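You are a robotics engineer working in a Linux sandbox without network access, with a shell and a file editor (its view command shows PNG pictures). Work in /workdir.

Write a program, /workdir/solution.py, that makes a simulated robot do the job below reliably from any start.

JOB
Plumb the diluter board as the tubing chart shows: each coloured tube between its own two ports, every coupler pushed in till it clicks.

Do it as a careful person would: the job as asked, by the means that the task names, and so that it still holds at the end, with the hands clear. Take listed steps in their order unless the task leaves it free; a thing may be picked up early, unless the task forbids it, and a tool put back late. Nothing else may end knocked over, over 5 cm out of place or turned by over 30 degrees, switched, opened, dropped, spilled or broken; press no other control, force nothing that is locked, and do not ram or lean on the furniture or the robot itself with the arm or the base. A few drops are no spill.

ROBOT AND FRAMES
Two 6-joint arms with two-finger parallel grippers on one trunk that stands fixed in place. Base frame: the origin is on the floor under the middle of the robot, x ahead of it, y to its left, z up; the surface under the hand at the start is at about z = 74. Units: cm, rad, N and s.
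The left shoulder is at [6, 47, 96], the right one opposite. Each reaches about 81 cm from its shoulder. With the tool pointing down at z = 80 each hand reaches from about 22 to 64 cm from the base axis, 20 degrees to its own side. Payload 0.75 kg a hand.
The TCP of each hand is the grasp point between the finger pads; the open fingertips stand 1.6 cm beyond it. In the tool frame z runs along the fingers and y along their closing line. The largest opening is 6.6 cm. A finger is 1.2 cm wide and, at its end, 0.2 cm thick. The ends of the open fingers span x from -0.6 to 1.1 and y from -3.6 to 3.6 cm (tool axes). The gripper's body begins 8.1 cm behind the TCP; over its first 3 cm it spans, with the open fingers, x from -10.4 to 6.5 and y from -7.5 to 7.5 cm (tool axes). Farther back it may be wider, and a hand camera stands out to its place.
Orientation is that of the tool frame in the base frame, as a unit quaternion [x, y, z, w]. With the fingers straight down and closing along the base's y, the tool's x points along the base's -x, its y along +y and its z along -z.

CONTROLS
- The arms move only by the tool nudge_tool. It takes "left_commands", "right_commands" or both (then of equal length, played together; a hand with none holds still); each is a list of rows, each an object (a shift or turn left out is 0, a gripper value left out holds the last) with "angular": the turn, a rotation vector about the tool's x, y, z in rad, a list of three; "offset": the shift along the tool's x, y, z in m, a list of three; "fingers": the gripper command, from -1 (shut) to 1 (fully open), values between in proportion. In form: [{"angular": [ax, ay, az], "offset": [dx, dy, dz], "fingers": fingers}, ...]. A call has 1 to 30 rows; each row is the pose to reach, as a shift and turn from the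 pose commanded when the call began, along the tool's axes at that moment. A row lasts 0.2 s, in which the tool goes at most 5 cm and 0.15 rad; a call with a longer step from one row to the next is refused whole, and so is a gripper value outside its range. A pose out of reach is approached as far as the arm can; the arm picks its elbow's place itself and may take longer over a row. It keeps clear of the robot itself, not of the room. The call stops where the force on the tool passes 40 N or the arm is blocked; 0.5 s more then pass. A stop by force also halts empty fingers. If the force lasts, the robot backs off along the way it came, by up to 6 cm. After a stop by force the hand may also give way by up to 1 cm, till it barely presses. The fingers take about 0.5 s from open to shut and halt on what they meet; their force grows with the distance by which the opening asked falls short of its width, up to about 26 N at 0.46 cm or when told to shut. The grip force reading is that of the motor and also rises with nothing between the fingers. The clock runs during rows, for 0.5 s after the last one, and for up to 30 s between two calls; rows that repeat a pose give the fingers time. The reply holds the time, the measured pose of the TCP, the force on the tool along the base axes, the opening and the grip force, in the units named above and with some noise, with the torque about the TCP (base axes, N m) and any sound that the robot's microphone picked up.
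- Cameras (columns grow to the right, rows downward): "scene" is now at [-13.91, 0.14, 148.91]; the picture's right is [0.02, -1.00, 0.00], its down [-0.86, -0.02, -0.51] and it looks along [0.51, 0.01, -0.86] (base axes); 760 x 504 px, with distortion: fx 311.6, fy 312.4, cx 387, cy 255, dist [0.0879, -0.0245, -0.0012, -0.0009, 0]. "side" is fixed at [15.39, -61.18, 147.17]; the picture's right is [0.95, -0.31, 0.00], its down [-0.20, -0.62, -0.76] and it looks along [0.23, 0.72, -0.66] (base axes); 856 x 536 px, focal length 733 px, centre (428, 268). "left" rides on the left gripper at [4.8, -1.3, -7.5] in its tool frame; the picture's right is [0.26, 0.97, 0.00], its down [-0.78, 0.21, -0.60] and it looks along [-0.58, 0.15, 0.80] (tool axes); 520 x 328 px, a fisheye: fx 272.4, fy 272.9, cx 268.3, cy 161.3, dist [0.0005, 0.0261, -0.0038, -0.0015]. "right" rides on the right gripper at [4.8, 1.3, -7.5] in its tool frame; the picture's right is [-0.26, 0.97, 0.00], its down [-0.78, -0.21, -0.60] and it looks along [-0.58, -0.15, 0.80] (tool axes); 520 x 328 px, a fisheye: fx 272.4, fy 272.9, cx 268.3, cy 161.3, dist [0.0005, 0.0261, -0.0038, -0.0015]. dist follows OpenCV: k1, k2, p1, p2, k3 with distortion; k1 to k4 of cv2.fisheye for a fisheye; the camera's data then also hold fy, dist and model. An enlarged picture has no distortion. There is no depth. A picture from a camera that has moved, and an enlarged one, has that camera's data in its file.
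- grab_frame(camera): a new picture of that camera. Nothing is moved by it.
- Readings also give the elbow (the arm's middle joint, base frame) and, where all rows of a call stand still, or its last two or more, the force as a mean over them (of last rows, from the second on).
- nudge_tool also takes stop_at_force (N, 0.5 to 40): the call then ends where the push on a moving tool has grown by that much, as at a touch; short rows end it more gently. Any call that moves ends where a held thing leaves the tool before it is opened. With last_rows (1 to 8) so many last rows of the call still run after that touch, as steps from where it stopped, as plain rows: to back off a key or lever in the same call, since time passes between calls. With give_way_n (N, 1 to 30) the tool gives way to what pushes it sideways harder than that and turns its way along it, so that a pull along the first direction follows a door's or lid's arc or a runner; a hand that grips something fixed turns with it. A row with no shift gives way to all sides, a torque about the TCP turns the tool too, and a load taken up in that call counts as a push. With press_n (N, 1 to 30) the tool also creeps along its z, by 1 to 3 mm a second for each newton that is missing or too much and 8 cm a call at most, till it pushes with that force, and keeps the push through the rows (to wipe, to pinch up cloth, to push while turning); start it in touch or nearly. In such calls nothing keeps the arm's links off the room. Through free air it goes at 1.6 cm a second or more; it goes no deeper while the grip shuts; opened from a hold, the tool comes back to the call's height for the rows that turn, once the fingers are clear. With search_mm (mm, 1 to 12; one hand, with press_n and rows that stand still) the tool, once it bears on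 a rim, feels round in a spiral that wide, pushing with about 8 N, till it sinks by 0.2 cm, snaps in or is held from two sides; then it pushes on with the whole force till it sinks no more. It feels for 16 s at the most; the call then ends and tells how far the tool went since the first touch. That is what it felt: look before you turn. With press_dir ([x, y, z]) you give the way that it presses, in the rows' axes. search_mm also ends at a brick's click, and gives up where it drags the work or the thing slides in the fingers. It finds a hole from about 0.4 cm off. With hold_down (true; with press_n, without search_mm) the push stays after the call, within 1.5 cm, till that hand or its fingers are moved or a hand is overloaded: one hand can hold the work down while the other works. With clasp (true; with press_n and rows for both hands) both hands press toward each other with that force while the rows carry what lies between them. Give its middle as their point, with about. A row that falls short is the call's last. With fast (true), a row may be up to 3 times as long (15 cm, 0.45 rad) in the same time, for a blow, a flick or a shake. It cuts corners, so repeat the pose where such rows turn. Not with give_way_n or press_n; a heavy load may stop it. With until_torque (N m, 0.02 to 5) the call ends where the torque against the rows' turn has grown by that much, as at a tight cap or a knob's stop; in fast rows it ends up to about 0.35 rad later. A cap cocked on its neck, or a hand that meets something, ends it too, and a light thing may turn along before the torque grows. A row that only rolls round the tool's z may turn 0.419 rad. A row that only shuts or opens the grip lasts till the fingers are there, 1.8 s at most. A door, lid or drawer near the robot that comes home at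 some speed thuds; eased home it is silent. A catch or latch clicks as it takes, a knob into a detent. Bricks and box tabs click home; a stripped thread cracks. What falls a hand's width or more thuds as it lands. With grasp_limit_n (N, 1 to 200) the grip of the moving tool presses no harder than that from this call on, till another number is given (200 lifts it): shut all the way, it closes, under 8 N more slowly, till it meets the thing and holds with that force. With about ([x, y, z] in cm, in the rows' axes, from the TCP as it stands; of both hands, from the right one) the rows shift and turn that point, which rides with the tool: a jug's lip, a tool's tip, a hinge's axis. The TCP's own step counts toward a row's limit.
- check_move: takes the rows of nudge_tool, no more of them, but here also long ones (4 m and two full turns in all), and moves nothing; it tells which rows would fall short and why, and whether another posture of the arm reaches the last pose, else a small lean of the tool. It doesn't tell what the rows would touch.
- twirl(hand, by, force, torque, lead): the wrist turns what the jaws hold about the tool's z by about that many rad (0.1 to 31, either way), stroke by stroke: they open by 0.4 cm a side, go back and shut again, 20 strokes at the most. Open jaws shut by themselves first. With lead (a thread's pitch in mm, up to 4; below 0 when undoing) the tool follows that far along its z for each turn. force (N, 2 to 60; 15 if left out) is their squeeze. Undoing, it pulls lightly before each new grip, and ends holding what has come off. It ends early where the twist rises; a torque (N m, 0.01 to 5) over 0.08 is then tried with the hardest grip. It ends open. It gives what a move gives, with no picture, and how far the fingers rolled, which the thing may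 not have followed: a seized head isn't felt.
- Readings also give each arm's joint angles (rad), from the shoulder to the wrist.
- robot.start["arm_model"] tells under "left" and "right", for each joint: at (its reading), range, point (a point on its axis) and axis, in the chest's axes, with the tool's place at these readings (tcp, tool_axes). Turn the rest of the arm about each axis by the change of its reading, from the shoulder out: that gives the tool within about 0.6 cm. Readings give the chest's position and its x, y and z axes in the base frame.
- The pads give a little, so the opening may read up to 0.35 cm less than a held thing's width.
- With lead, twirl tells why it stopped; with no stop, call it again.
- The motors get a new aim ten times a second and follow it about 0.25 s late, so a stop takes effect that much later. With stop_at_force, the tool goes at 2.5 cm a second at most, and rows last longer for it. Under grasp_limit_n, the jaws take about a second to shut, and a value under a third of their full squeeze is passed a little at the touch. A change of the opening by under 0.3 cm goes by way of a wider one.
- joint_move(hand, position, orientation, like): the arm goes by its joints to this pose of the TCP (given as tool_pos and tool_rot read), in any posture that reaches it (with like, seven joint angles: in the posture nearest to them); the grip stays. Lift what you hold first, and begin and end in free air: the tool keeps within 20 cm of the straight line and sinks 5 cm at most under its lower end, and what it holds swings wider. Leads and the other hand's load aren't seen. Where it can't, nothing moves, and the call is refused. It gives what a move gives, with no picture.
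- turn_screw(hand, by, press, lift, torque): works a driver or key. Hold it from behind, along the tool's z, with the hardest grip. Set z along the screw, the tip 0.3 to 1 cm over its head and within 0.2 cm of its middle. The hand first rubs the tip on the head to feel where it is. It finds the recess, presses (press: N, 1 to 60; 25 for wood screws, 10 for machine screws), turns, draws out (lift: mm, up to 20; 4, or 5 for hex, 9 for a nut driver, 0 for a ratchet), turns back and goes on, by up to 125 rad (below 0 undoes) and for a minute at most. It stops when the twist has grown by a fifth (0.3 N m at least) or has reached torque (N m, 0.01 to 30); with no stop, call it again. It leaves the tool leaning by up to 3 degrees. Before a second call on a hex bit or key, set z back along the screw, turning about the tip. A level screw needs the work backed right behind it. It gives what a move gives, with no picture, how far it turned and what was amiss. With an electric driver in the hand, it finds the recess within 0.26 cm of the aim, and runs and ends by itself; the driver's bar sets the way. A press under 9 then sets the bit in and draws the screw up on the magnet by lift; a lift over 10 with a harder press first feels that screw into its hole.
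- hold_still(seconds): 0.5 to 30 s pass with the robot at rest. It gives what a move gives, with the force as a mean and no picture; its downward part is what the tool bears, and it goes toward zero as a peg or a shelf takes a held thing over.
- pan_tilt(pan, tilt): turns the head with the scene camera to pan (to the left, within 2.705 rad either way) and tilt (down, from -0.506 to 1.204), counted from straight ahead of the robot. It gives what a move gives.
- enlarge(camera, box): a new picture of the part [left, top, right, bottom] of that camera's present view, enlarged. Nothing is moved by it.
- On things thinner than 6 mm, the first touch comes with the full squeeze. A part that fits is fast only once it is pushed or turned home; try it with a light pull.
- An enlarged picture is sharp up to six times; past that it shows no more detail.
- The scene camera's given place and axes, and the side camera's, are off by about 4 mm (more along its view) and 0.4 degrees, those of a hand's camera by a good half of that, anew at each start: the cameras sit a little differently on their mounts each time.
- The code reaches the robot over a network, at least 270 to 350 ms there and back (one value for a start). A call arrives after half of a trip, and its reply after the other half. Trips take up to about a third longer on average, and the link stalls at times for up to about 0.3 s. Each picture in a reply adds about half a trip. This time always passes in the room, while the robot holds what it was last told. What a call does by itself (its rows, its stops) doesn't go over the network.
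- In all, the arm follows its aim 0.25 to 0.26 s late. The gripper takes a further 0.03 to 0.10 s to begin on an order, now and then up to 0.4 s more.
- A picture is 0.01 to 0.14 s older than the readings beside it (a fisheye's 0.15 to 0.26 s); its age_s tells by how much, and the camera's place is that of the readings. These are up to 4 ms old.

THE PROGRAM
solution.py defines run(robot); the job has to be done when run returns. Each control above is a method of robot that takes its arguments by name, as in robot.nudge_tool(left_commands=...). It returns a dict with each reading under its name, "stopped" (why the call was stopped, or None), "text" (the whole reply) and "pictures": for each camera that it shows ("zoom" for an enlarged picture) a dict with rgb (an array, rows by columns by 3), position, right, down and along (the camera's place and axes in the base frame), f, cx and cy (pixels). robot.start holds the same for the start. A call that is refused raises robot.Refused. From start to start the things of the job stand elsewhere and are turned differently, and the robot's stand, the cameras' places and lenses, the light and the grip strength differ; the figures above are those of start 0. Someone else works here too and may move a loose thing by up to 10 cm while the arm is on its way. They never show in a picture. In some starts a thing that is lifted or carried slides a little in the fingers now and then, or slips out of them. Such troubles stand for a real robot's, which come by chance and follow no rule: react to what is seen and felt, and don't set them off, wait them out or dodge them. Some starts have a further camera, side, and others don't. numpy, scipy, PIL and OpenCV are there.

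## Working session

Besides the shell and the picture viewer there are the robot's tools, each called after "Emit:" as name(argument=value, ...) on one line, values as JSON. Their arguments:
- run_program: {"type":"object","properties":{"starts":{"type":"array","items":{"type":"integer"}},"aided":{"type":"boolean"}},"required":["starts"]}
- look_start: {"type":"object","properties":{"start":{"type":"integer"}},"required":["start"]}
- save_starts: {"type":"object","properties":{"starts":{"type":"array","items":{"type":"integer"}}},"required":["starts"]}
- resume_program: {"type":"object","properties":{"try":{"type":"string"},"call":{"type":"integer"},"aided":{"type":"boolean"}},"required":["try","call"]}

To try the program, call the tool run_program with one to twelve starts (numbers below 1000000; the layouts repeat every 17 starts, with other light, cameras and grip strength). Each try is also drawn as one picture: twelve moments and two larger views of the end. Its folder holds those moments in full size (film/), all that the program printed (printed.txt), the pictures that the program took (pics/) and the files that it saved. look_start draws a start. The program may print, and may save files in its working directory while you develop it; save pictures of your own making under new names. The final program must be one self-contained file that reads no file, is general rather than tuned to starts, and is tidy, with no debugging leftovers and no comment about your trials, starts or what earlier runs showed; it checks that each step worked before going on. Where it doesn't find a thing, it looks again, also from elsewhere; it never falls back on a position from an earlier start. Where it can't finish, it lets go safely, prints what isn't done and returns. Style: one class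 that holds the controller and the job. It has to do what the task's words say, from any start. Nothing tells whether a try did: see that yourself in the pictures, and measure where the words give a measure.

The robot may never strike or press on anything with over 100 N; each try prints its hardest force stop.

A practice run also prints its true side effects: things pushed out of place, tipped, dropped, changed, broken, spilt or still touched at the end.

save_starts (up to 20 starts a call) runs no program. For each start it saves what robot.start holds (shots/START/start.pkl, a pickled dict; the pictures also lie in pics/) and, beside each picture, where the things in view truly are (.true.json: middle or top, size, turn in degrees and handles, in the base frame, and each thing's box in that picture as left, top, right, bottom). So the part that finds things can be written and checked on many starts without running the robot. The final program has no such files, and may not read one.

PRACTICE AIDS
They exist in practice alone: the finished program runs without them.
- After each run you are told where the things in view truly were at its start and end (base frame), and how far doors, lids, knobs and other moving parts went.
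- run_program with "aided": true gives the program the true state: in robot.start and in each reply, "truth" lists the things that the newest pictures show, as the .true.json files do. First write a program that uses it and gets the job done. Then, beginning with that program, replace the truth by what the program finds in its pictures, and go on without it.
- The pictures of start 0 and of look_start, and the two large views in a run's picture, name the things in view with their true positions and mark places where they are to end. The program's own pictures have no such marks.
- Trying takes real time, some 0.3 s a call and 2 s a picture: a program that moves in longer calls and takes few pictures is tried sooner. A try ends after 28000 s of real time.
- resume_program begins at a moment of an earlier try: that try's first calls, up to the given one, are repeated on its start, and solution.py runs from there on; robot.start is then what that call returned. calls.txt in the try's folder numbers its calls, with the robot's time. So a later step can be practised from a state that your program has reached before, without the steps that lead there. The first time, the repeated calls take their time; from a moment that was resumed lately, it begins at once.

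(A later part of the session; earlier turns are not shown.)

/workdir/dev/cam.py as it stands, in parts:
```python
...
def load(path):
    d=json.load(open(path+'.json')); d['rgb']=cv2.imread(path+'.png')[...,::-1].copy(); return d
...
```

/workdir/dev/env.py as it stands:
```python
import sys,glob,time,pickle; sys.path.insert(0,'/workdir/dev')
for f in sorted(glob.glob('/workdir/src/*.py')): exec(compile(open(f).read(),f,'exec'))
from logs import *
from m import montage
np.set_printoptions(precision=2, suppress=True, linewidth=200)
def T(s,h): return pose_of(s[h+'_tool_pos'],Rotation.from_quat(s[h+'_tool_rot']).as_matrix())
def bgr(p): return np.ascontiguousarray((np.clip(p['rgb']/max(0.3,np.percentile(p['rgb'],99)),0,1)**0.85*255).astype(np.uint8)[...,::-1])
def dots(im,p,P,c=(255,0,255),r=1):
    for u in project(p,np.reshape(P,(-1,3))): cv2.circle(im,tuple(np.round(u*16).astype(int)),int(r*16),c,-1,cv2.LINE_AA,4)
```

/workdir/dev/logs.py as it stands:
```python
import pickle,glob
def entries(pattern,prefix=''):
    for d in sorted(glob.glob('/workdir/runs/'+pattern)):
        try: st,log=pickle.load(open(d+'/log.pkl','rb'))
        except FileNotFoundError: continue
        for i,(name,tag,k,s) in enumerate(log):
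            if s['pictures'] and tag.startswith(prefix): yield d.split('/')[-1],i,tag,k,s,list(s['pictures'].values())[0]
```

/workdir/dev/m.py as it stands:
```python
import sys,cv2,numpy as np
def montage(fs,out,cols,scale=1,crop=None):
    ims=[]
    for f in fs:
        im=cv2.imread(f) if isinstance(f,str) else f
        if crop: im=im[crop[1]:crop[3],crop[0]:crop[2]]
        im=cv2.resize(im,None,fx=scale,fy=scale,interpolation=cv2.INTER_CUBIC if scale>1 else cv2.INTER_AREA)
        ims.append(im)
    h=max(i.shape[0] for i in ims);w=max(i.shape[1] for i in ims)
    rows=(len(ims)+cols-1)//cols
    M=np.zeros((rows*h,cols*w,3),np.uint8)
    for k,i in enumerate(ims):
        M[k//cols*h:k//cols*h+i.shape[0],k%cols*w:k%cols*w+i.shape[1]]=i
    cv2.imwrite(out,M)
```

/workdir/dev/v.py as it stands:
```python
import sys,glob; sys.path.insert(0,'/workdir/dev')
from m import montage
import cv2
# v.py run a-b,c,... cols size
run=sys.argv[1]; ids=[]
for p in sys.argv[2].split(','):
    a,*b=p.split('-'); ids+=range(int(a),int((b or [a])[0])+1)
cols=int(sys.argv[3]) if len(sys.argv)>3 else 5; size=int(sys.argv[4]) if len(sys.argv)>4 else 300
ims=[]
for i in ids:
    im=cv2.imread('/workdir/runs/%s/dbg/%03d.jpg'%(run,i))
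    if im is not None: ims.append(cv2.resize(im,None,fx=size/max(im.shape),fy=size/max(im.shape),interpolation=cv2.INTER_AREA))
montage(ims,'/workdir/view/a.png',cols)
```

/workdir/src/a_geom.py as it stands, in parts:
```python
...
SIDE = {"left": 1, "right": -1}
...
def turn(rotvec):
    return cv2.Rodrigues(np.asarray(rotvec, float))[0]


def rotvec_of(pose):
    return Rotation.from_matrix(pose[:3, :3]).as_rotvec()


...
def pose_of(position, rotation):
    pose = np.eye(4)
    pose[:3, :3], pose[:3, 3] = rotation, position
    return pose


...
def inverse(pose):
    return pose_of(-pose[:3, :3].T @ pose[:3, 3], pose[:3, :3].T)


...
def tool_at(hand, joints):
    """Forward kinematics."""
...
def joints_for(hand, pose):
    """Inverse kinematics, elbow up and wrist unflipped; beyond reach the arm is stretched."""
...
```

```bash
cd /workdir && cat > dev/s.py <<'EOF'
import sys,re
# compact trace:  s.py run [from to]
for run in sys.argv[1].split(','):
  print('=====',run)
  a=float(sys.argv[2]) if len(sys.argv)>2 else None; b=float(sys.argv[3]) if len(sys.argv)>3 else 1e9
  for l in open('/workdir/runs/%s/trace.txt'%run):
    m=re.match(r'\s*([\d.]+) #(\d+)\s+(.*)',l)
    if not m: print(l.rstrip()[:200]); continue
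    t=float(m[1]); s=m[3]
    if a is not None:
        if a<=t<=b and 'in_hand' not in s[:12]: print(m[1],'#'+m[2],re.sub(r'\s+',' ',s).replace('[ ','[').replace(' ]',']')[:210])
        continue
    if s.startswith(('> advance','< plan_','< pick','< line_up None','< plug ','!!','END','< calibrate','< shift','Trace')) or 'STOPPED' in s:
        s=re.sub(r'\s+',' ',s).replace('[ ','[').replace(' ]',']')
        s=re.sub(r'; the commanded pose is now the measured one|nudge_tool |\(\d+\.\ds cpu\)','',s)
        print(m[1],'#'+m[2],s[:170])
EOF
python dev/s.py 013_start1,013_start6
```

```text
===== 013_start1
19.9 #9 < calibrate True 
34.4 #13 < calibrate True 
42.4 #15 > advance blue
42.4 #15 < plan_plugging (13.61, (12.72, left, <[33.09 11.91 75.78] z[0.02 0.62 -0.79]>, ([0.6 0. 1.78], [0.79 -0. 0.62]), splitter A, ([42.28 25.71 80.5], [59.4 19.5 82.5]), -1.2
53.2 #19 < pick None 
62.5 #23 > advance blue
62.5 #23 < plan_plugging (10.91, (10.03, left, <[33.09 11.94 75.78] z[0.03 0.62 -0.79]>, ([0.6 0. 1.78], [0.79 0. 0.62]), splitter A, ([42.28 25.71 80.5], [59.4 19.5 82.5]), -1.22
81.2 #34 < pick ([0.73 0. 1.81], [0.8 0. 0.6]) 
 [ 0.79 -0.02  0.61]]
 [ 0.79 -0.01  0.61]]
 [ 0.8  -0.01  0.59]]) (0.5s cpu)
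122.4 #49 !! None the left tool went since the first touch: [-0.07, -0.08, -0.07]
 [ 0.8  -0.01  0.59]]
 [ 0.8  -0.01  0.59]]
 [ 0.91 -0.03  0.41]]
133.8 #58 < line_up None 
133.8 #58 < plug False 
146.6 #63 > advance blue
146.6 #63 < plan_plugging (inf, None, None) 
146.6 #64 > advance blue
146.6 #64 < plan_plugging (11.57, (9.57, left, <[64.41 23.04 76.27] z[0.34 0.22 -0.91]>, ([0.64 0. 1.72], [0.79 0. 0.62]), splitter A, ([34.28 25.81 80.5], [59.4 19.5 82.5]), -1.22
173.9 #81 < pick ([1.03 0. 1.47], [0.79 0. 0.61]) 
183.9 #84 < line_up None 
183.9 #84 < plug False 
195.3 #89 > advance green
195.3 #89 < plan_plugging (15.54, (15.00, left, <[37.44 17.75 75.78] z[0.04 0.61 -0.79]>, ([0.6 0. 1.78], [0.79 -0. 0.62]), valve in, ([33.92 -3.19 80.5], [51.52 -3.41 82.5]), -1.4
210.0 #96 < pick ([0.58 0. 1.74], [0.85 -0. 0.53]) 
 [ 0.84 -0.02  0.54]]
220.7 #102 < line_up None 
220.7 #102 < plug False 
232.5 #107 > advance green
232.5 #107 < plan_plugging (inf, None, None) 
232.5 #108 > advance green
232.5 #108 < plan_plugging (inf, None, None) 
232.5 #109 > advance green
232.5 #109 < plan_plugging (inf, None, None) 
232.5 #110 > advance black
232.5 #110 < plan_plugging (2.01, (2.01, right, <[31.27 -23.29 75.78] z[0.05 -0.61 -0.79]>, ([0.6 0. 1.78], [0.79 0. 0.62]), mixer A, ([41.73 -18.29 80.5], [58.93 -18.5 82.5]), 1.22
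253.4 #118 < pick ([0.59 0. 1.69], [0.77 0. 0.64]) 
 [ 0.81  0.    0.59]]
 [ 0.81  0.01  0.59]]
 [ 0.81  0.    0.59]]) (0.6s cpu)
286.2 #133 !! stopped in row 10 (right hand): it sank and bears again, or is held from two sides the right tool went since the first touch: [0.02, 0.03, -0.56] | heard: snap | stopp
289.1 #134 < plug True 
301.4 #139 > advance black
301.4 #139 < plan_plugging (1.15, (0.90, left, <[37.58 1.19 77.35] z[0.01 -0.3 -0.95]>, ([0.76 0. 1.58], [0.79 0. 0.62]), capillary out, ([51.6 3.09 82.5]), -1.40), [15 items]) 
319.4 #149 !! None left hand out of reach, approached as far as the arm can: row 1 (row 1: joint 2 at its end (1 is at the shoulder); short by 0.7 cm and 0.035 rad)
320.6 #151 < pick None 
329.0 #154 > advance black
329.0 #154 < plan_plugging (1.04, (1.04, left, <[37.07 1.02 77.36] z[0.44 0.02 -0.9]>, ([0.76 0. 1.58], [0.79 0. 0.62]), capillary out, ([51.6 3.09 82.5]), -0.17), [15 items]) 
336.8 #156 < pick None 
345.7 #160 > advance black
345.7 #160 < plan_plugging (3.98, (2.79, left, <[37.85 1.44 77.3] z[-0.46 -0.32 -0.83]>, ([0.76 -0. 1.58], [0.79 0. 0.62]), capillary out, ([51.6 3.09 82.5]), -1.40), [25 items]) 
354.4 #162 < pick None 
364.0 #166 > advance red
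364.0 #166 < plan_plugging (inf, None, None) 
364.0 #167 > advance red
364.0 #167 < plan_plugging (inf, None, None) 
364.0 #168 > advance red
364.0 #168 < plan_plugging (inf, None, None) 
364.0 #169 > advance red
364.0 #169 < plan_plugging (inf, None, None) 
364.0 #170 > advance yellow
364.0 #170 < plan_plugging (10.48, (8.46, left, <[44.49 21.84 75.78] z[0.05 0.61 -0.79]>, ([0.6 0. 1.78], [0.79 0. 0.62]), valve out, ([51.42 -11.4 82.5]), -1.22), [46 items]) 
387.5 #177 < pick ([0.59 -0. 1.7], [0.79 0. 0.61]) 
 [0.83 0.   0.56]]
 [0.83 0.01 0.56]]
 [0.82 0.02 0.57]]) (0.5s cpu)
416.5 #193 !! stopped in row 10 (left hand): it sank and bears again, or is held from two sides the left tool went since the first touch: [0.12, -0.32, -0.65] | stopped in row 10 (l
 [0.82 0.02 0.57]]
 [0.82 0.02 0.57]]
 [0.72 0.01 0.69]]
 [0.72 0.01 0.7 ]]
 [0.71 0.01 0.7 ]]) (0.5s cpu)
450.3 #212 !! stopped in row 10 (left hand): it sank and bears again, or is held from two sides the left tool went since the first touch: [-0.2, 0.02, -1.81] | stopped in row 10 (le
 [0.71 0.01 0.7 ]]
 [0.71 0.01 0.7 ]]
 [0.71 0.01 0.7 ]]
 [0.71 0.01 0.7 ]]
 [0.71 0.01 0.7 ]]) (0.8s cpu)
493.5 #232 !! None left hand out of reach, approached as far as the arm can: row 10 (row 10: joint 2 at its end (1 is at the shoulder); short by 0.0 cm and 0.0 rad) | the left tool 
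496.0 #233 !! None left hand out of reach, approached as far as the arm can: row 8 (row 8: joint 2 at its end (1 is at the shoulder); short by 0.0 cm and 0.0 rad)
500.4 #236 < plug False 
508.7 #240 > advance yellow
508.7 #240 < plan_plugging (inf, None, None) 
508.7 #241 > advance yellow
508.7 #241 < plan_plugging (13.98, (13.33, right, <[45.49 -28.78 75.84] z[-0.19 -0.56 -0.8]>, ([0.6 0. 1.78], [0.79 -0. 0.62]), mixer B, ([52.53 -18.42 82.5]), 1.22), [38 items]) 
527.3 #250 < pick ([0.75 -0. 1.83], [0.7 -0. 0.72]) 
 [ 0.75  0.03  0.66]]
 [ 0.78  0.01  0.63]]
 [ 0.8   0.    0.6 ]]) (0.6s cpu)
553.5 #264 !! stopped in row 10 (right hand): it sank and bears again, or is held from two sides the right tool went since the first touch: [-0.16, 0.0, -0.79] | stopped in row 10 (
556.4 #265 !! None heard: snap
559.2 #266 < plug True 
571.9 #271 > advance yellow
571.9 #271 < plan_plugging (0.66, (0.66, right, <[46.55 -5.56 78.89] z[0.59 0.11 -0.8]>, ([0.76 0. 1.58], [0.79 -0. 0.62]), valve out, ([51.42 -11.4 82.5]), 0.00), [11 items]) 
579.7 #273 < pick None 
588.2 #276 END seated {mixer A:black, mixer B:yellow}
===== 013_start6
19.3 #9 < calibrate True 
32.2 #13 < calibrate True 
39.6 #15 > advance blue
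39.6 #15 < plan_plugging (5.22, (4.73, left, <[26.11 14.96 75.78] z[-0.06 0.61 -0.79]>, ([0.6 -0. 1.78], [0.79 -0. 0.62]), splitter A, ([36.7 31. 80.5], [53.9 25. 82.5]), -1.40), 
60.5 #29 < pick ([0.61 -0. 2.03], [0.81 -0. 0.59]) 
 [0.82 0.03 0.57]]
 [0.82 0.03 0.56]]
 [0.83 0.03 0.56]]) (0.5s cpu)
93.4 #45 !! stopped in row 10 (left hand): it sank and bears again, or is held from two sides the left tool went since the first touch: [-0.38, 0.2, -1.43] | heard: snap | stopped
96.2 #46 < plug True 
108.5 #51 > advance blue
108.5 #51 < plan_plugging (1.10, (1.10, left, <[39.05 12.15 77.43] z[0.33 0.01 -0.94]>, ([0.76 0. 1.58], [0.79 0. 0.62]), filter in, ([55.5 12. 82.5]), 0.17), [21 items]) 
125.4 #60 < pick ([0.74 0. 1.73], [0.8 0. 0.6]) 
 [ 0.83 -0.02  0.56]]
 [ 0.83 -0.02  0.55]]
 [ 0.84 -0.02  0.55]]) (0.5s cpu)
161.6 #75 !! None the left tool went since the first touch: [-0.02, -0.08, -0.07]
 [ 0.84 -0.02  0.55]]
 [ 0.84 -0.02  0.55]]
 [ 0.88 -0.02  0.48]]
 [ 0.88 -0.02  0.48]]
 [ 0.88 -0.    0.47]]) (0.7s cpu)
188.7 #93 !! stopped in row 10 (left hand): it sank and bears again, or is held from two sides the left tool went since the first touch: [-0.01, -0.01, -0.65] | heard: snap | stopp
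191.6 #94 < plug True 
203.2 #99 > advance green
203.2 #99 < plan_plugging (13.59, (13.59, left, <[32.91 27.43 75.78] z[0.06 0.61 -0.79]>, ([0.6 -0. 1.78], [0.79 0. 0.62]), valve in, ([28.7 2. 80.5], [46.3 2. 82.5]), -1.57), [26 
218.6 #108 < pick ([0.58 0. 1.7], [0.85 0. 0.52]) 
 [ 0.82 -0.04  0.57]]
 [ 0.82 -0.03  0.57]]
 [ 0.82 -0.03  0.57]]) (0.5s cpu)
242.0 #124 !! stopped in row 10 (left hand): it sank and bears again, or is held from two sides the left tool went since the first touch: [-0.04, -0.11, -0.9] | stopped in row 10 (l
247.5 #127 !! stopped in row 3 (left hand): the force on the tool passed its limit at 40 N (the readings are from after the stop) 
247.5 #127 follow l 3 to <[46.38 2.5 83.71] z[0.15 -0.82 -0.55]> err [-0.15 0.15 -2.8] deg 2.42 w 1.29 F [2.2 -1.2 -1.5] STOPPED
 [ 0.82 -0.03  0.57]]
 [ 0.82 -0.03  0.57]]
 [0.75 0.02 0.66]]
 [0.74 0.02 0.67]]
 [0.74 0.03 0.68]]) (0.6s cpu)
270.4 #141 !! stopped in row 10 (left hand): it sank and bears again, or is held from two sides the left tool went since the first touch: [0.03, -0.12, -0.84] | heard: snap | stoppe
273.2 #142 < plug True 
284.9 #147 > advance green
284.9 #147 < plan_plugging (3.68, (2.58, right, <[43.45 -16.75 77.23] z[-0.01 0.16 -0.99]>, ([0.76 0. 1.58], [0.79 0. 0.62]), filter out, ([54.51 -9.86 82.5], [55.5 -0. 82.5]), 1.40
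298.4 #154 < pick ([0.58 0. 1.62], [0.75 0. 0.66]) 
 [ 0.8   0.01  0.6 ]]
 [ 0.81  0.01  0.58]]
 [ 0.81  0.01  0.59]]) (0.6s cpu)
336.0 #170 !! None the right tool went since the first touch: [0.13, -0.12, -0.2]
 [ 0.81  0.01  0.59]]
 [ 0.81  0.01  0.59]]
 [ 0.87  0.03  0.49]]
 [0.88 0.02 0.47]]
 [0.88 0.02 0.47]]) (0.5s cpu)
361.6 #189 !! stopped in row 10 (right hand): it sank and bears again, or is held from two sides the right tool went since the first touch: [-0.13, -0.09, -1.32] | heard: snap | sto
364.4 #190 < plug True 
375.9 #195 > advance black
375.9 #195 < plan_plugging (inf, None, None) 
375.9 #196 > advance black
375.9 #196 < plan_plugging (inf, None, None) 
375.9 #197 > advance black
375.9 #197 < plan_plugging (inf, None, None) 
375.9 #198 > advance black
375.9 #198 < plan_plugging (inf, None, None) 
375.9 #199 > advance red
375.9 #199 < plan_plugging (12.13, (10.80, left, <[36.17 11.41 75.78] z[0.02 0.62 -0.79]>, ([0.6 0. 1.78], [0.79 0. 0.62]), splitter B, ([36.7 31. 80.5], [47.5 25. 82.5]), -1.75), [
405.8 #215 < pick ([0.42 -0. 1.55], [0.81 -0. 0.59]) 
 [ 0.88 -0.01  0.47]]
 [ 0.86 -0.    0.5 ]]
 [0.85 0.   0.53]]) (0.5s cpu)
439.2 #231 !! stopped in row 10 (left hand): it sank and bears again, or is held from two sides the left tool went since the first touch: [-0.62, 0.0, -0.86] | stopped in row 10 (le
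 [0.85 0.   0.53]]
 [0.85 0.   0.53]]
 [0.87 0.01 0.5 ]]
 [0.86 0.01 0.51]]
 [0.85 0.01 0.52]]) (0.5s cpu)
462.8 #244 !! stopped in row 10 (left hand): it sank and bears again, or is held from two sides the left tool went since the first touch: [0.01, 0.02, -0.53] | heard: snap | stopped
465.7 #245 < plug True 
478.9 #250 > advance red
478.9 #250 < plan_plugging (0.34, (0.34, left, <[39.19 14.18 77.41] z[0.17 0.2 -0.96]>, ([0.76 0. 1.58], [0.79 0. 0.62]), capillary in, ([46.3 18. 82.5]), 0.70), [20 items]) 
496.6 #260 < pick ([1.01 -0. 1.33], [0.86 -0. 0.51]) 
 [0.83 0.03 0.56]]
 [0.86 0.02 0.5 ]]
 [0.88 0.01 0.47]]) (0.5s cpu)
528.4 #273 !! stopped in row 10 (left hand): it sank and bears again, or is held from two sides the left tool went since the first touch: [-0.45, 0.16, -0.86] | stopped in row 10 (l
531.3 #274 !! None heard: snap
534.1 #275 < plug True 
546.8 #280 > advance yellow
546.8 #280 < plan_plugging (27.40, (25.46, left, <[38.17 5.42 75.78] z[-0.01 -0.62 -0.79]>, ([0.6 -0. 1.78], [0.79 -0. 0.62]), valve out, ([28.7 -6. 80.5], [46.3 -6. 82.5]), -0.35),
561.3 #287 < pick ([0.42 0. 1.73], [0.81 0. 0.59]) 
 [ 0.84 -0.04  0.55]]
 [ 0.84 -0.04  0.54]]
 [ 0.87 -0.04  0.49]]) (0.6s cpu)
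598.6 #303 !! stopped in row 10 (left hand): it sank and bears again, or is held from two sides the left tool went since the first touch: [-0.31, 0.28, -0.87] | stopped in row 10 (l
 [ 0.87 -0.04  0.49]]
 [ 0.87 -0.04  0.49]]
605.6 #308 < line_up None 
605.6 #308 < plug False 
608.9 #310 !! stopped in row 2 (left hand): the force on the tool passed its limit at 40 N (the readings are from after the stop) 
608.9 #310 follow l 2 to <[42.01 -4.08 83.85] z[0.87 -0.09 -0.49]> err [2.05 0.8 -4.71] deg 2.86 w 2.67 F [-0.7 3.3 0.7] STOPPED
617.0 #313 > advance yellow
617.0 #313 < plan_plugging (inf, None, None) 
617.0 #314 > advance yellow
617.0 #314 < plan_plugging (inf, None, None) 
617.0 #315 > advance yellow
617.0 #315 < plan_plugging (inf, None, None) 
617.0 #315 END seated {splitter A:blue, filter in:blue, valve in:green, filter out:green, splitter B:red, capillary in:red}
```

```bash
cd /workdir && cat > dev/j1.py <<'EOF'
exec(open('/workdir/dev/env.py').read())
def calls(run):
    f=open('/workdir/runs/%s/calls.pkl'%run,'rb')
    while True:
        try: yield pickle.load(f)
        except EOFError: return
def jac(h,q):
    T0=tool_at(h,q); J=[]
    for d in np.eye(6)*1e-5:
        T1=tool_at(h,q+d); J.append(np.r_[(T1[:3,3]-T0[:3,3])/100,rotvec_of(T1@inverse(T0))]/1e-5)
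    return np.array(J).T
def data(run):
    st=pickle.load(open('/workdir/shots/%d/start.pkl'%(int(run.split('start')[1])%17),'rb'))
    cmd={h:T(st,h) for h in SIDE}; q0={h:joints_for(h,cmd[h]) for h in SIDE}; ok={h:True for h in SIDE}
    for n,(c,k,r) in enumerate(calls(run)):
        if c!='nudge_tool': continue
        h='left' if 'left_commands' in k else 'right'; row=k[h+'_commands'][-1]
        cmd[h]=cmd[h]@pose_of(np.array(row.get('offset',[0,0,0]))*100,turn(row.get('angular',[0,0,0])))
        q=joints_for(h,T(r,h))
        if r['stopped']: cmd[h]=T(r,h); ok[h]='force' not in r['stopped'] or True; kind='stop'
        elif 'press_n' in k or 'out of reach' in r['text']: ok[h]=False; kind='press'
        else: kind='move'
        tau=jac(h,q).T@np.r_[r[h+'_contact_force'],r[h+'_wrist_torque']]
        yield n+1,h,kind,ok[h],q,q-q0[h],joints_for(h,cmd[h])-q,tau,r
        q0[h]=q
if __name__=='__main__':
    for run in ['013_start1','013_start6','013_start10','013_start12']:
      for hh in SIDE:
        D=[d for d in data(run) if d[3] and d[2]=='move' and d[1]==hh]
        L=np.array([d[6] for d in D]); TA=np.array([d[7] for d in D])
        print(run,hh,len(D))
        fit=[np.polyfit(TA[:,j],L[:,j],1) for j in range(6)]
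        print(' mrad/Nm',np.array([f[0]*1e3 for f in fit]),'off',np.array([f[1]*1e3 for f in fit]),'res',np.array([np.std(L[:,j]-np.polyval(fit[j],TA[:,j]))*1e3 for j in range(6)]),'std',L.std(0)*1e3)
    for d in list(data('013_start6'))[:50]:
        print(d[0],d[1][0],d[2],d[3],'dq',(d[5]*1e3).round().astype(int),'lag',(d[6]*1e3).round(1),'tau',d[7])
EOF
python dev/j1.py
```

```text
013_start1 left 26
 mrad/Nm [-1.39 -1.39 -3.95 -6.05  1.29 31.44] off [ 0.41 -6.37  5.02 -2.81 -6.11  2.42] res [ 3.27 11.44  6.81  5.91  4.88  4.88] std [ 3.38 11.6   9.9   6.12  5.1   5.06]
013_start1 right 19
 mrad/Nm [ -1.86  -7.48  -3.32   1.13   0.14 -24.23] off [-0.6  -5.74  2.44 -6.81 -6.17  2.03] res [3.87 8.5  7.85 6.55 4.92 7.35] std [ 4.04 14.43  8.94  6.56  4.92  7.47]
013_start6 left 37
 mrad/Nm [ 0.27 -8.69 -4.22 -1.19 -1.05 66.62] off [ 0.5  -2.2  -0.98 -1.4   1.18  3.47] res [11.53  8.76  5.77 11.75  7.39 13.31] std [11.54 13.29  7.65 11.75  7.43 13.5 ]
013_start6 right 19
 mrad/Nm [-0.28 -9.94 -6.34 -5.86  1.7  32.71] off [-2.18 -1.49 -2.61 -4.   -3.07  1.01] res [ 3.39 13.14  4.82  7.04  4.46  5.81] std [ 3.4  17.89 10.85  7.12  5.    5.95]
013_start10 left 33
 mrad/Nm [ -7.71  -3.88  -5.22 -14.18  -1.31 -43.02] off [ 2.52 -3.01 -1.21 -1.77 -2.85 -4.2 ] res [ 7.1  10.88 10.27  7.41  9.54  8.23] std [10.77 13.95 13.39 11.98  9.65  8.79]
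013_start10 right 19
 mrad/Nm [ -3.51  -7.3   -6.92   2.86   1.45 136.78] off [ 1.89 -6.72  2.6  -1.95 -5.   -0.98] res [4.23 9.53 6.39 9.91 4.89 8.78] std [ 4.61 14.91 10.94  9.92  5.05 10.49]
013_start12 left 75
 mrad/Nm [ -3.1   -3.77  -3.93 -16.5   -1.73   4.33] off [ 1.37 -1.15  0.8   2.66 -1.48  0.42] res [ 4.73 11.27  7.05  9.63  7.13  8.47] std [ 5.22 13.24  9.33 10.98  7.43  8.47]
013_start12 right 4
 mrad/Nm [ -0.91 -13.84  10.01  17.34  -5.47 221.9 ] off [  5.1   -7.85  18.07 -13.35  -8.84   3.98] res [2.67 1.5  1.6  1.45 1.99 2.95] std [2.67 2.65 9.31 1.84 4.3  5.3 ]
1 l move True dq [-797 -584  848   12 -276 -803] lag [  9.   -9.2   6.1 -12.2  -6.   13.4] tau [-0.06 -0.01 -1.22 -0.13 -0.55 -0.01]
2 r move True dq [ -878 -1026  1104    13   -95  -874] lag [ -1.7  -4.3   1.6 -12.   -4.1  -3.2] tau [ 0.2   0.02 -1.59  0.13 -0.8   0.  ]
7 l move True dq [ 374 1143 -896  -16 -237  -73] lag [ 2.2  2.8 -3.2 -8.5 -7.1  0.9] tau [ 0.02  0.53  2.17  0.05  1.63 -0.02]
10 l move True dq [ -372 -1159   899    11   235    84] lag [ -1.7   0.   -4.8 -11.5   9.4   7.2] tau [ 0.02 -0.15 -1.45  0.05 -0.93  0.01]
11 r move True dq [  555  1425 -1422   -13     6   -97] lag [  0.9  10.8 -15.9 -11.1   3.2  -1.4] tau [-0.27  1.35  3.05 -0.03  2.62 -0.01]
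14 r move True dq [ -525 -1405  1398     8   -10   129] lag [  2.9  -7.2   2.8 -15.8  -2.   13.1] tau [ 0.16 -0.13 -1.56  0.16 -0.67 -0.05]
16 l move True dq [1042 1281 -840 -234  217 -385] lag [ 3.3 10.1 -6.4  1.1  3.4  3.2] tau [-0.47  0.35  1.81  0.09  1.1  -0.02]
18 l move True dq [ -11   22   89   37 -112   42] lag [-1.6  6.7 10.   7.8 -6.7  6.7] tau [ 0.14 -0.7  -0.4  -0.09  0.23 -0.01]
20 l move True dq [-13  14  40 -38 -63 -12] lag [ 4.7 10.6  2.4  0.3 -2.4  0.8] tau [ 0.45 -0.6  -0.49  0.23  0.1  -0.  ]
21 l move True dq [ 11   5 -17  24  11  12] lag [ 3.8  9.1 -5.9  8.2 -1.7  2.8] tau [ 0.04  0.11  1.81  0.13  1.21 -0.  ]
22 l move True dq [ -9   1  10 -21  -6 -19] lag [  3.7 -19.2  12.   -2.5 -11.4   3.9] tau [ 0.36 -0.24 -2.19  0.04 -1.42  0.04]
24 l move True dq [-1 -1 -1 26 -1 29] lag [  3.5   9.  -11.9   8.3   1.    4.8] tau [-0.3   0.33  1.2  -0.04  0.68  0.02]
25 l move True dq [  1   1  -7 -19   1  -9] lag [  2.7  10.3 -10.5  -2.3   4.3  -4.9] tau [-0.59  0.25  1.68  0.02  1.02 -0.  ]
26 l move True dq [ 0  5  1 19  4 -1] lag [ 1.5  6.6  8.3  8.4  3.1 -4. ] tau [ 0.17 -0.27 -0.11  0.   -0.09 -0.03]
28 l move True dq [  0  -4  -3 -16   3   9] lag [ -3.  -17.8 -11.5   0.7   4.4   2.7] tau [-0.09  1.25  0.14  0.15 -0.68  0.01]
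29 l move True dq [-2 -1 -6  0  3  5] lag [ -1.4 -17.1  -5.1   0.9   1.   -2. ] tau [ 0.05 -0.4  -0.45  0.   -0.22 -0.02]
30 l move True dq [-1058  -352   643  1539  -539 -2147] lag [-6.1  0.1 -2.  -7.5 -4.4  0.1] tau [ 0.87 -0.13  1.3  -0.38  0.91  0.02]
31 l move True dq [  59  171 -406 -105   18  287] lag [ -1.4   1.9  -8.5 -12.5   1.8   7.1] tau [ 1.14  0.43  1.68 -0.53  0.78 -0.02]
33 l move True dq [-11  33 -40  41  47  -7] lag [-5.6  0.5 -3.2  4.2 -0.8 -6. ] tau [ 1.28 -0.56  0.91 -0.34  0.86 -0.05]
34 l move True dq [ -1   0  11  -7  -6 -11] lag [ -4.9 -26.9   8.6 -12.5  -5.2   2.5] tau [-0.74  1.24 -0.78  0.26 -1.04  0.02]
35 l move True dq [  1  -2 -12   9   3  20] lag [ -5.3 -26.3  -4.2   1.5   3.5   0.4] tau [ 0.08  1.75  0.71 -0.45 -0.62 -0.06]
37 l move True dq [ -1  -1  25  22  -3 -38] lag [-8.4  2.3  0.5 -7.3 -3.   4.7] tau [-0.13 -0.68 -0.6   0.18  0.08 -0.03]
38 l move True dq [ -3   4 -23 -25   7  28] lag [ -7.5   1.4  -8.1 -10.1   0.4   1.2] tau [ 1.26 -0.38  1.25 -0.33  1.    0.  ]
40 l move True dq [ -1   1  13  33   0 -38] lag [-6.9  1.2  7.1  2.4  1.8 -1.8] tau [-0.28 -0.91 -0.54  0.12 -0.05 -0.05]
41 l move True dq [ -1  20 -13   8   1 -13] lag [ -1.    0.7  -3.   -2.9 -11.4  -1.4] tau [ 1.15 -0.17  1.35 -0.59  0.94 -0.07]
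42 l move True dq [  3   2  18 -10 -10  -8] lag [ -1.7  -2.1   5.1 -17.9  -6.1   7.6] tau [-0.69 -1.88 -1.77  0.66 -0.06 -0.05]
43 l move True dq [  2  -7 -10  15   4  17] lag [ -4.1 -23.8 -13.2  -7.7   2.6   9.3] tau [ 0.14  2.03  0.88 -0.46 -0.62 -0.02]
44 l move True dq [  1  18 -12   9  -9 -22] lag [-4.9  4.7 -4.4 -6.1 -1.8  1.4] tau [ 0.62 -0.41  0.67 -0.24  0.68 -0.  ]
45 l stop True dq [ -11   39   23   75    9 -107] lag [0. 0. 0. 0. 0. 0.] tau [-0.08 -0.04  0.19 -0.08 -0.11  0.02]
46 l press False dq [-1  2 -2  0  3 -3] lag [ 0.7 -1.9  2.  -0.4 -3.4  2.7] tau [ 0.68 -1.59  0.63 -0.27  1.08  0.03]
47 l move False dq [ 1 -1  1  2 -3 -5] lag [ 0.1 -0.6  0.7 -1.9 -0.8  7.9] tau [-0.1  -0.14 -0.39  0.04 -0.2  -0.05]
48 l move False dq [-76 -79  63 -71  53  26] lag [ -2.  -22.8  -3.3 -10.9   9.1  16.2] tau [-0.75  1.46 -0.59  0.19 -1.33  0.04]
49 l move False dq [   52  -940   355 -1068   296  1891] lag [ 4.  -7.4 -4.5 -8.4 15.4 12.7] tau [-0.59  0.07 -1.5  -0.08 -1.21  0.03]
50 l move False dq [  13 -221   84 -247   66  450] lag [  3.6  -2.6  -5.1 -10.7  16.5   4.2] tau [-0.16 -0.16 -1.51 -0.02 -1.05  0.02]
52 l move False dq [ 873  941 -396 -417 -663 1644] lag [  1.1  -2.4 -14.   12.5   6.2  -8.4] tau [-0.42  0.46  1.94  0.18  1.21  0.04]
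54 l move False dq [-44  73   8 -10 -91 -49] lag [  0.2  -3.5   2.4  21.2  -1.1 -15.1] tau [-0.06 -1.06 -0.7  -0.17  0.03 -0.03]
56 l move False dq [-16  58 -31  43 -52  -9] lag [ -2.2  -3.9 -10.9  31.2   4.2 -23.4] tau [-0.28  0.12  1.7   0.05  1.11 -0.02]
57 l move False dq [ -4   1  12 -21   1  -7] lag [ -0.7  -5.3  -0.2  21.1  16.4 -24. ] tau [ 0.34 -1.02 -0.85  0.05 -0.39  0.05]
58 l move False dq [  0   1 -13  22  11  -4] lag [  4.1 -31.1 -13.9  27.6  10.3 -19.4] tau [-0.08  1.86  0.55  0.03 -0.13 -0.03]
60 l move False dq [ 1 -1 -3  2  1  3] lag [  2.8 -29.7 -10.7  25.2   9.  -22.6] tau [ 0.02 -0.03  0.01 -0.06 -0.09 -0.05]
61 l move False dq [ -34  162 -322 -833  161  174] lag [  1.8  -1.9  -8.2  14.4  -3.9 -15.6] tau [-0.99 -0.57  1.16  0.33  1.2   0.07]
63 l move False dq [  -1   34   26 -108   20   91] lag [  3.   -2.2   4.6  10.2   2.3 -10.2] tau [ 0.27 -1.64 -1.13 -0.29 -0.15  0.03]
64 l move False dq [  0   3  -9  -8   3 -11] lag [  2.9  -4.6 -10.9  14.4  -0.7 -15.1] tau [-0.32 -0.33  0.93  0.39  0.73  0.07]
66 l move False dq [  6   2   7 -17   1  31] lag [  3.3  -3.4   1.1  15.8  -0.2 -17. ] tau [-0.52 -0.66 -0.23 -0.04  0.29  0.04]
67 l move False dq [ -2   4 -18  22   4 -26] lag [ -2.6  -5.2  -5.5  16.1  -3.3 -13. ] tau [-0.49 -0.54  1.11  0.28  0.81 -0.  ]
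69 l move False dq [  0   0  25 -52   0  42] lag [ -1.6  -5.4   0.8  16.    0.8 -14. ] tau [ 0.35 -0.69 -0.61 -0.15 -0.09  0.02]
70 l move False dq [  0   0 -18  34   7 -18] lag [  2.1  -5.1 -11.7  22.3  -1.2 -17.6] tau [-0.85 -0.14  1.2   0.31  0.77 -0.01]
71 l move False dq [  0  14   4 -30 -10  25] lag [ 2.9 -0.9  6.8  4.6 -6.4 -4.9] tau [ 0.7  -0.74 -0.69 -0.12 -0.08  0.06]
72 l move False dq [1 4 8 4 1 9] lag [  2.4  -1.   -1.1  22.8   3.8 -11.9] tau [ 0.45 -0.76 -0.53 -0.29 -0.09 -0.09]
73 l move False dq [  0   2 -20 -10   6 -17] lag [  2.1  -2.3  -8.   11.2  -0.5 -12.4] tau [-0.95 -0.46  0.98  0.37  0.77  0.06]
```

```bash
cd /workdir && python dev/s.py 013_start6 130 192 | grep -v "^ \[" ; sed -n 70,82p runs/013_start6/calls.txt | cut -c1-250
```

```text
===== 013_start6
130.9 #61 follow l 23 to <[54.58 11.83 84.13] z[0.79 0.14 -0.6]> err [0.24 -0.07 0.24] deg 0.77 w 1.31 F [-4.5 4.9 2.3] 
130.9 #61 > plug left blue filter in ([0.74 0. 1.73], [0.8 0. 0.6])
130.9 #61 > line_up left blue filter in ([0.74 0. 1.73], [0.8 0. 0.6])
130.9 #62 fit_coupler pic19 blue guess [55.75 11.92 82.75] [0.01 0. -1.] d [-0.06 -0.03 0.02] ax [-0.04 -0.02 -1.] deg 2.99 m 0.77 0.62
130.9 #62 fit_port pic19 guess [55.5 12. 78.1] d [0.66 0.79 0.15] n [-0.01 -0.02 1.] m 0.94 1.00
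132.9 #63 follow l 2 to <[55.16 12.53 83.11] z[0.82 0.16 -0.55]> err [-0.14 0.17 -0.23] deg 0.47 w 1.30 F [0.6 -0.8 2.6] 
134.0 #64 follow l 1 to <[55.16 12.53 83.11] z[0.82 0.16 -0.55]> err [0.07 0. 0.] deg 0.52 w 1.30 F [-4. 3.2 1.7] 
134.0 #65 fit_coupler pic20 blue guess [56.19 12.74 81.56] [0.02 0.03 -1.] d [-0. -0. -0.] ax [-0. 0.02 -1.] deg 1.35 m 0.76 0.78
134.0 #65 fit_port pic20 guess [56.16 12.79 78.25] d [0.1 -0.09 -0.] n [-0.02 -0.02 1.] m 0.93 1.00
135.7 #66 follow l 1 to <[55.23 12.43 83.09] z[0.83 0.16 -0.54]> err [-0.21 -0.07 -0.1] deg 0.36 w 1.30 F [0.1 0.8 1.3] 
136.8 #67 follow l 1 to <[55.23 12.43 83.09] z[0.83 0.16 -0.54]> err [-0.02 -0.17 0.05] deg 0.55 w 1.30 F [-4.8 4.7 2.2] 
136.8 #68 fit_coupler pic21 blue guess [56.17 12.47 81.59] [0.01 0.01 -1.] d [-0.01 0. -0.] ax [-0.01 0.01 -1.] deg 1.07 m 0.76 0.66
136.8 #68 fit_port pic21 guess [56.26 12.7 78.25] d [0. 0.02 0.03] n [-0.02 -0.02 1.] m 0.93 1.00
138.5 #69 follow l 1 to <[55.21 12.45 83.12] z[0.83 0.16 -0.53]> err [-0.02 0.13 -0.18] deg 0.72 w 1.30 F [0.4 -1.1 1.] 
139.6 #70 follow l 1 to <[55.21 12.45 83.12] z[0.83 0.16 -0.53]> err [0.04 0.03 0.05] deg 0.59 w 1.30 F [-3.8 4.7 1.4] 
140.6 #71 follow l 1 to <[55.23 12.47 82.27] z[0.83 0.16 -0.53]> err [0.08 -0.08 0.26] deg 0.34 w 1.30 F [0. -1.8 1.] 
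141.7 #72 follow l 1 to <[55.23 12.47 82.27] z[0.83 0.16 -0.53]> err [-0.19 0.12 -0.29] deg 0.38 w 1.30 F [0. -0.7 1.2] 
142.8 #73 follow l 1 to <[55.23 12.47 82.27] z[0.83 0.16 -0.53]> err [0.27 -0.21 0.4] deg 0.87 w 1.30 F [-3.6 4.6 2.] 
142.8 #73 < line_up ([56.26 12.72 78.28], [-0.02 -0.02 1.], [[0.77 -0.02 1.67]
144.2 #74 follow l 3 to <[55.52 12.27 81.77] z[0.84 0.16 -0.52]> err [0. -0.22 0.06] deg 0.66 w 1.30 F [-2.6 2. 2.3] 
144.2 #74 > press left [0.02 0.02 -1.] 15 {search_mm:4}
161.6 #75 !! nudge_tool None the left tool went since the first touch: [-0.02, -0.08, -0.07]
161.6 #75 < press False (0.0s cpu)
161.6 #75 > press left [0.02 0.02 -1.] 21
164.5 #76 < press False (0.0s cpu)
165.9 #77 follow l 3 to <[55.47 12.22 84.17] z[0.84 0.16 -0.52]> err [-0.54 0.39 -2.45] deg 1.71 w 1.27 F [6.8 -6.9 1.8] 
167.4 #78 follow l 3 to <[55.47 12.22 84.17] z[0.84 0.16 -0.52]> err [-0.28 0.08 -1.35] deg 1.81 w 1.27 F [1.6 -2.5 -4.2] 
168.7 #79 follow l 2 to <[55.47 12.22 84.17] z[0.84 0.16 -0.52]> err [-0.08 0.11 -0.02] deg 0.52 w 1.27 F [5. -5.8 -4.6] 
168.7 #79 > line_up left blue filter in [[0.77 -0.02 1.67]
168.7 #80 fit_coupler pic22 blue guess [56.4 12.55 82.63] [0.04 0.03 -1.] d [-0.12 -0. 0.08] ax [-0.04 0.02 -1.] deg 4.55 m 0.71 0.94
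168.7 #80 fit_port pic22 guess [55.5 12. 78.1] d [0.82 0.75 0.13] n [-0. -0.01 1.] m 0.80 1.00
170.7 #81 follow l 2 to <[55.36 12.5 82.93] z[0.86 0.15 -0.48]> err [0.2 -0.08 0.15] deg 0.57 w 1.27 F [0.1 -1.5 1.8] 
171.7 #82 follow l 1 to <[55.36 12.5 82.93] z[0.86 0.15 -0.48]> err [-0.2 0.04 -0.26] deg 0.86 w 1.27 F [-1. 1.5 0.3] 
172.8 #83 follow l 1 to <[55.36 12.5 82.93] z[0.86 0.15 -0.48]> err [-0.04 -0.01 0.02] deg 0.42 w 1.27 F [5.4 -6.3 -3.9] 
172.8 #84 fit_coupler pic23 blue guess [56.28 12.7 81.56] [0.01 0.02 -1.] d [0.29 -0. -0.01] ax [0.05 0.09 -0.99] deg 4.88 m 0.71 0.55
172.8 #84 fit_coupler pic23 blue guess [56.28 12.7 81.56] [0.01 0.02 -1.] d [-0.02 -0.01 -0.] ax [-0.01 0.02 -1.] deg 0.76 m 0.75 0.84
172.8 #84 fit_port pic23 guess [56.32 12.75 78.23] d [-0.01 -0.08 0.08] n [-0.03 0.01 1.] m 0.91 1.00
174.6 #85 follow l 1 to <[55.2 12.55 82.97] z[0.88 0.14 -0.45]> err [0.08 -0.13 0.08] deg 0.45 w 1.27 F [5.1 -5.6 -4.4] 
174.6 #86 fit_coupler pic24 blue guess [56.29 12.57 81.68] [0.03 -0.02 -1.] d [0.01 0. 0.] ax [0.01 0.03 -1.] deg 2.95 m 0.71 0.67
174.6 #86 fit_port pic24 guess [56.31 12.66 78.3] d [0.04 0.04 0.06] n [-0.02 -0.01 1.] m 0.90 1.00
176.3 #87 follow l 1 to <[55.27 12.5 83.02] z[0.88 0.14 -0.45]> err [-0.2 0.15 -0.18] deg 0.68 w 1.27 F [-0.2 -1.8 0.7] 
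177.5 #88 follow l 1 to <[55.27 12.5 83.02] z[0.88 0.14 -0.45]> err [0.24 -0.12 0.49] deg 1.04 w 1.27 F [-3.6 3.4 1.5] 
178.5 #89 follow l 1 to <[55.27 12.5 83.02] z[0.88 0.14 -0.45]> err [-0.15 0.15 -0.27] deg 0.89 w 1.27 F [0.1 -0.8 0.1] 
179.6 #90 follow l 1 to <[55.29 12.51 82.17] z[0.88 0.14 -0.45]> err [0.19 -0.17 0.51] deg 1.08 w 1.27 F [-4. 4.6 2.3] 
180.6 #91 follow l 1 to <[55.29 12.51 82.17] z[0.88 0.14 -0.45]> err [0.03 0.04 -0.03] deg 0.40 w 1.27 F [-2.8 2.3 1.2] 
180.6 #91 < line_up ([56.35 12.7 78.36], [-0.02 -0.01 1.], [[0.77 0. 1.52]
182.3 #92 follow l 4 to <[55.34 12.56 81.24] z[0.88 0.15 -0.45]> err [0.22 -0.1 0.2] deg 0.63 w 1.27 F [-4.3 5.6 4.] 
182.3 #92 > press left [0.02 0.01 -1.] 15 {search_mm:4}
188.7 #93 !! nudge_tool stopped in row 10 (left hand): it sank and bears again, or is held from two sides; the commanded pose is now the measured one the left tool went since the first touch: [-0.01, -0.01, -0.65] | hear
188.7 #93 < press True (0.0s cpu)
188.7 #93 > press left [0.02 0.01 -1.] 1
191.6 #94 < press False (0.0s cpu)
191.6 #94 < plug True (1.2s cpu)
191.6 #94 > let_go left
70 139.6 s nudge_tool
71 140.6 s nudge_tool
72 141.7 s nudge_tool
73 142.8 s nudge_tool
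74 144.2 s nudge_tool
75 161.6 s nudge_tool
76 164.5 s nudge_tool
77 165.9 s nudge_tool
78 167.4 s nudge_tool
79 168.7 s nudge_tool
80 169.1 s enlarge
81 170.7 s nudge_tool
82 171.7 s nudge_tool
```

```bash
cd /workdir && cat > dev/j2.py <<'EOF'
exec(open('/workdir/dev/j1.py').read().split("if __name__")[0])
for run in ['013_start6','013_start12']:
    D=list(data(run))
    for hh in SIDE:
        E=np.array([np.array(d[8][hh+'_joint angles'])[[0,1,3,4,5,6]]-d[4] for d in D if d[1]==hh])*1e3
        print(run,hh,'joint - IK mean',E.mean(0),'std',E.std(0))
    # resting arm noise
    R=[d[8] for d in D[12:60] if d[1]=='left']
    print('rest pos std',np.std([r['right_tool_pos'] for r in R],0),'rot mrad',np.std([rotvec_of(inverse(T(R[0],'right'))@T(r,'right')) for r in R],0)*1e3,'joints',np.std([r['right_joint angles'] for r in R],0)*1e3, 'F',np.std([r['right_contact_force'] for r in R],0))
    print(R[0]['right_tool_rot'],R[0]['right_tool_pos'],R[0]['right_joint angles'])
EOF
python dev/j2.py
```

```text
013_start6 left joint - IK mean [-0.01  1.95 -2.11  0.03 -0.41 -0.89] std [0.85 0.92 1.42 1.99 1.42 2.16]
013_start6 right joint - IK mean [ 0.35  2.39 -3.14 -1.92  0.09  1.3 ] std [0.64 0.74 1.59 2.08 1.49 2.25]
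rest pos std [0.01 0.02 0.03] rot mrad [1.   2.17 0.93] joints [0.48 1.95 0.   0.55 0.48 0.4  0.  ] F [0.73 0.52 0.57]
[0.002, 1.0, 0.004, 0.004] [28.29, -44.22, 102.14] [0.119, -0.443, 0.0, 2.133, 0.007, 1.445, 0.12]
013_start12 left joint - IK mean [ 0.1   2.45 -3.14 -0.74  0.03 -0.1 ] std [0.9  1.45 2.74 2.53 1.93 2.61]
013_start12 right joint - IK mean [-0.05  1.18 -0.96  0.08  0.44 -0.42] std [0.24 0.97 1.14 0.66 0.84 1.73]
rest pos std [0.01 0.02 0.02] rot mrad [0.01 1.36 0.48] joints [0.94 1.2  0.   0.29 0.   0.4  0.  ] F [0.63 0.56 0.42]
[0.005, 1.0, 0.005, 0.007] [27.55, -45.78, 102.08] [0.047, -0.478, 0.0, 2.159, 0.009, 1.447, 0.056]
```

```bash
cd /workdir && python dev/s.py 013_start6 236 274 | grep -v "^ \[" ; grep -n "pic" runs/013_start6/trace.txt | awk '$2>=236 && $2<=275' | head -3; python dev/v.py 013_start6 26-38 5 320
```

```text
===== 013_start6
236.4 #121 follow l 1 to <[46.35 2.44 82.35] z[0.15 -0.83 -0.54]> err [-0.39 -0.03 0.24] deg 0.33 w 1.27 F [1.1 -0.1 1.4] 
237.5 #122 follow l 1 to <[46.35 2.44 82.35] z[0.15 -0.83 -0.54]> err [0.03 0. -0.14] deg 0.60 w 1.27 F [-4.9 3.2 2.9] 
237.5 #122 < line_up ([46.52 1.41 78.58], [0. 0.04 1.], [[0.6 -0.01 1.52]
238.9 #123 follow l 3 to <[46.37 2.41 81.31] z[0.15 -0.82 -0.55]> err [0.23 -0.17 0.45] deg 0.97 w 1.27 F [-7.1 5.3 5.2] 
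238.9 #123 > press left [-0. -0.04 -1.] 15 {search_mm:4}
242.0 #124 !! nudge_tool stopped in row 10 (left hand): it sank and bears again, or is held from two sides; the commanded pose is now the measured one the left tool went since the first touch: [-0.04, -0.11, -0.9] | stopp
242.0 #124 < press False (0.0s cpu)
242.0 #124 > press left [-0. -0.04 -1.] 21
244.8 #125 < press False (0.0s cpu)
246.2 #126 follow l 3 to <[46.38 2.5 83.71] z[0.15 -0.82 -0.55]> err [-0.18 -0.02 -2.95] deg 2.39 w 1.29 F [21.6 -21.7 -17.7] 
247.5 #127 !! nudge_tool stopped in row 3 (left hand): the force on the tool passed its limit at 40 N (the readings are from after the stop); the commanded pose is now the measured one 
247.5 #127 follow l 3 to <[46.38 2.5 83.71] z[0.15 -0.82 -0.55]> err [-0.15 0.15 -2.8] deg 2.42 w 1.29 F [2.2 -1.2 -1.5] STOPPED
247.5 #127 > line_up left green valve in [[0.6 -0.01 1.52]
247.5 #128 fit_coupler pic32 green guess [46.42 1.78 79.54] [0. 0.01 -1.] d [0.05 -0.23 0.01] ax [0.08 -0.1 -0.99] deg 7.51 m 0.54 0.61
247.5 #128 fit_port pic32 guess [46.3 2. 78.1] d [0.55 -1.18 0.08] n [0.02 -0.03 1.] m 0.76 0.64
249.5 #129 follow l 2 to <[46.8 1.66 82.98] z[0.09 -0.72 -0.69]> err [-0.09 -0.03 -0.51] deg 0.63 w 1.27 F [-0.4 0.3 -3.6] 
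250.5 #130 follow l 1 to <[46.8 1.66 82.98] z[0.09 -0.72 -0.69]> err [-0.18 -0.01 -0.09] deg 0.27 w 1.27 F [7.5 -5.6 -5.2] 
251.6 #131 follow l 1 to <[46.8 1.66 82.98] z[0.09 -0.72 -0.69]> err [0.1 0.07 0.06] deg 0.55 w 1.27 F [1.7 -0.6 -4.7] 
251.6 #132 fit_coupler pic33 green guess [47.01 0.82 81.53] [-0.01 0.03 -1.] d [0.04 -0.13 -0.06] ax [-0. 0.01 -1.] deg 1.60 m 0.67 0.68
251.6 #132 fit_port pic33 guess [46.84 0.82 78.18] d [-0.57 0.82 -0.03] n [0.03 0.02 1.] m 0.70 1.00
253.5 #133 follow l 2 to <[46.26 2.76 82.95] z[0.08 -0.75 -0.66]> err [-0.11 -0.14 -0.12] deg 0.23 w 1.27 F [6.4 -5.4 -4.5] 
254.6 #134 follow l 1 to <[46.26 2.76 82.95] z[0.08 -0.75 -0.66]> err [0.09 -0.03 0.04] deg 0.53 w 1.27 F [0.4 0.3 -4.3] 
254.6 #135 fit_coupler pic34 green guess [46.45 1.68 81.49] [-0.03 -0.03 -1.] d [-0.03 0.1 0.05] ax [-0.02 -0.03 -1.] deg 0.17 m 0.68 0.75
254.6 #135 fit_port pic34 guess [46.27 1.64 78.15] d [0.06 -0.14 0.19] n [0.02 0.03 1.] m 0.81 1.00
256.4 #136 follow l 1 to <[46.29 2.61 83.12] z[0.08 -0.75 -0.66]> err [-0.1 0.2 -0.27] deg 0.76 w 1.27 F [7.2 -4.1 -3.8] 
257.5 #137 follow l 1 to <[46.29 2.61 83.12] z[0.08 -0.75 -0.66]> err [-0.03 -0.2 0.29] deg 0.98 w 1.27 F [-3.6 1.9 0.6] 
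258.5 #138 follow l 1 to <[46.29 2.61 83.12] z[0.08 -0.75 -0.66]> err [0.12 0.2 0.07] deg 0.31 w 1.27 F [-4.2 4. 0.8] 
259.6 #139 follow l 1 to <[46.27 2.59 82.27] z[0.08 -0.75 -0.66]> err [-0.02 -0.04 0.09] deg 0.29 w 1.27 F [0.4 -0.6 2.3] 
259.6 #139 < line_up ([46.33 1.51 78.34], [0.02 0.03 1.], [[0.44 0.01 1.75]
261.2 #140 follow l 4 to <[46.24 2.53 81.46] z[0.09 -0.75 -0.66]> err [0.01 -0.01 0.24] deg 0.26 w 1.27 F [-0.4 1.3 4.2] 
261.2 #140 > press left [-0.02 -0.03 -1.] 15 {search_mm:4}
270.4 #141 !! nudge_tool stopped in row 10 (left hand): it sank and bears again, or is held from two sides; the commanded pose is now the measured one the left tool went since the first touch: [0.03, -0.12, -0.84] | heard
270.4 #141 < press True (0.0s cpu)
270.4 #141 > press left [-0.02 -0.03 -1.] 1
273.2 #142 < press False (0.0s cpu)
273.2 #142 < plug True (1.1s cpu)
273.2 #142 > let_go left
253: 247.5 #128       > in_hand left green pic32 arr(520, 520) [[ 0.6  -0.01  1.52]
255: 247.5 #128         fit_coupler pic32 green guess [46.42  1.78 79.54] [ 0.    0.01 -1.  ] d [ 0.05 -0.23  0.01] ax [ 0.08 -0.1  -0.99] deg 7.51 m 0.54 0.61
257: 247.5 #128       fit_port pic32 guess [46.3  2.  78.1] d [ 0.55 -1.18  0.08] n [ 0.02 -0.03  1.  ] m 0.76 0.64
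```

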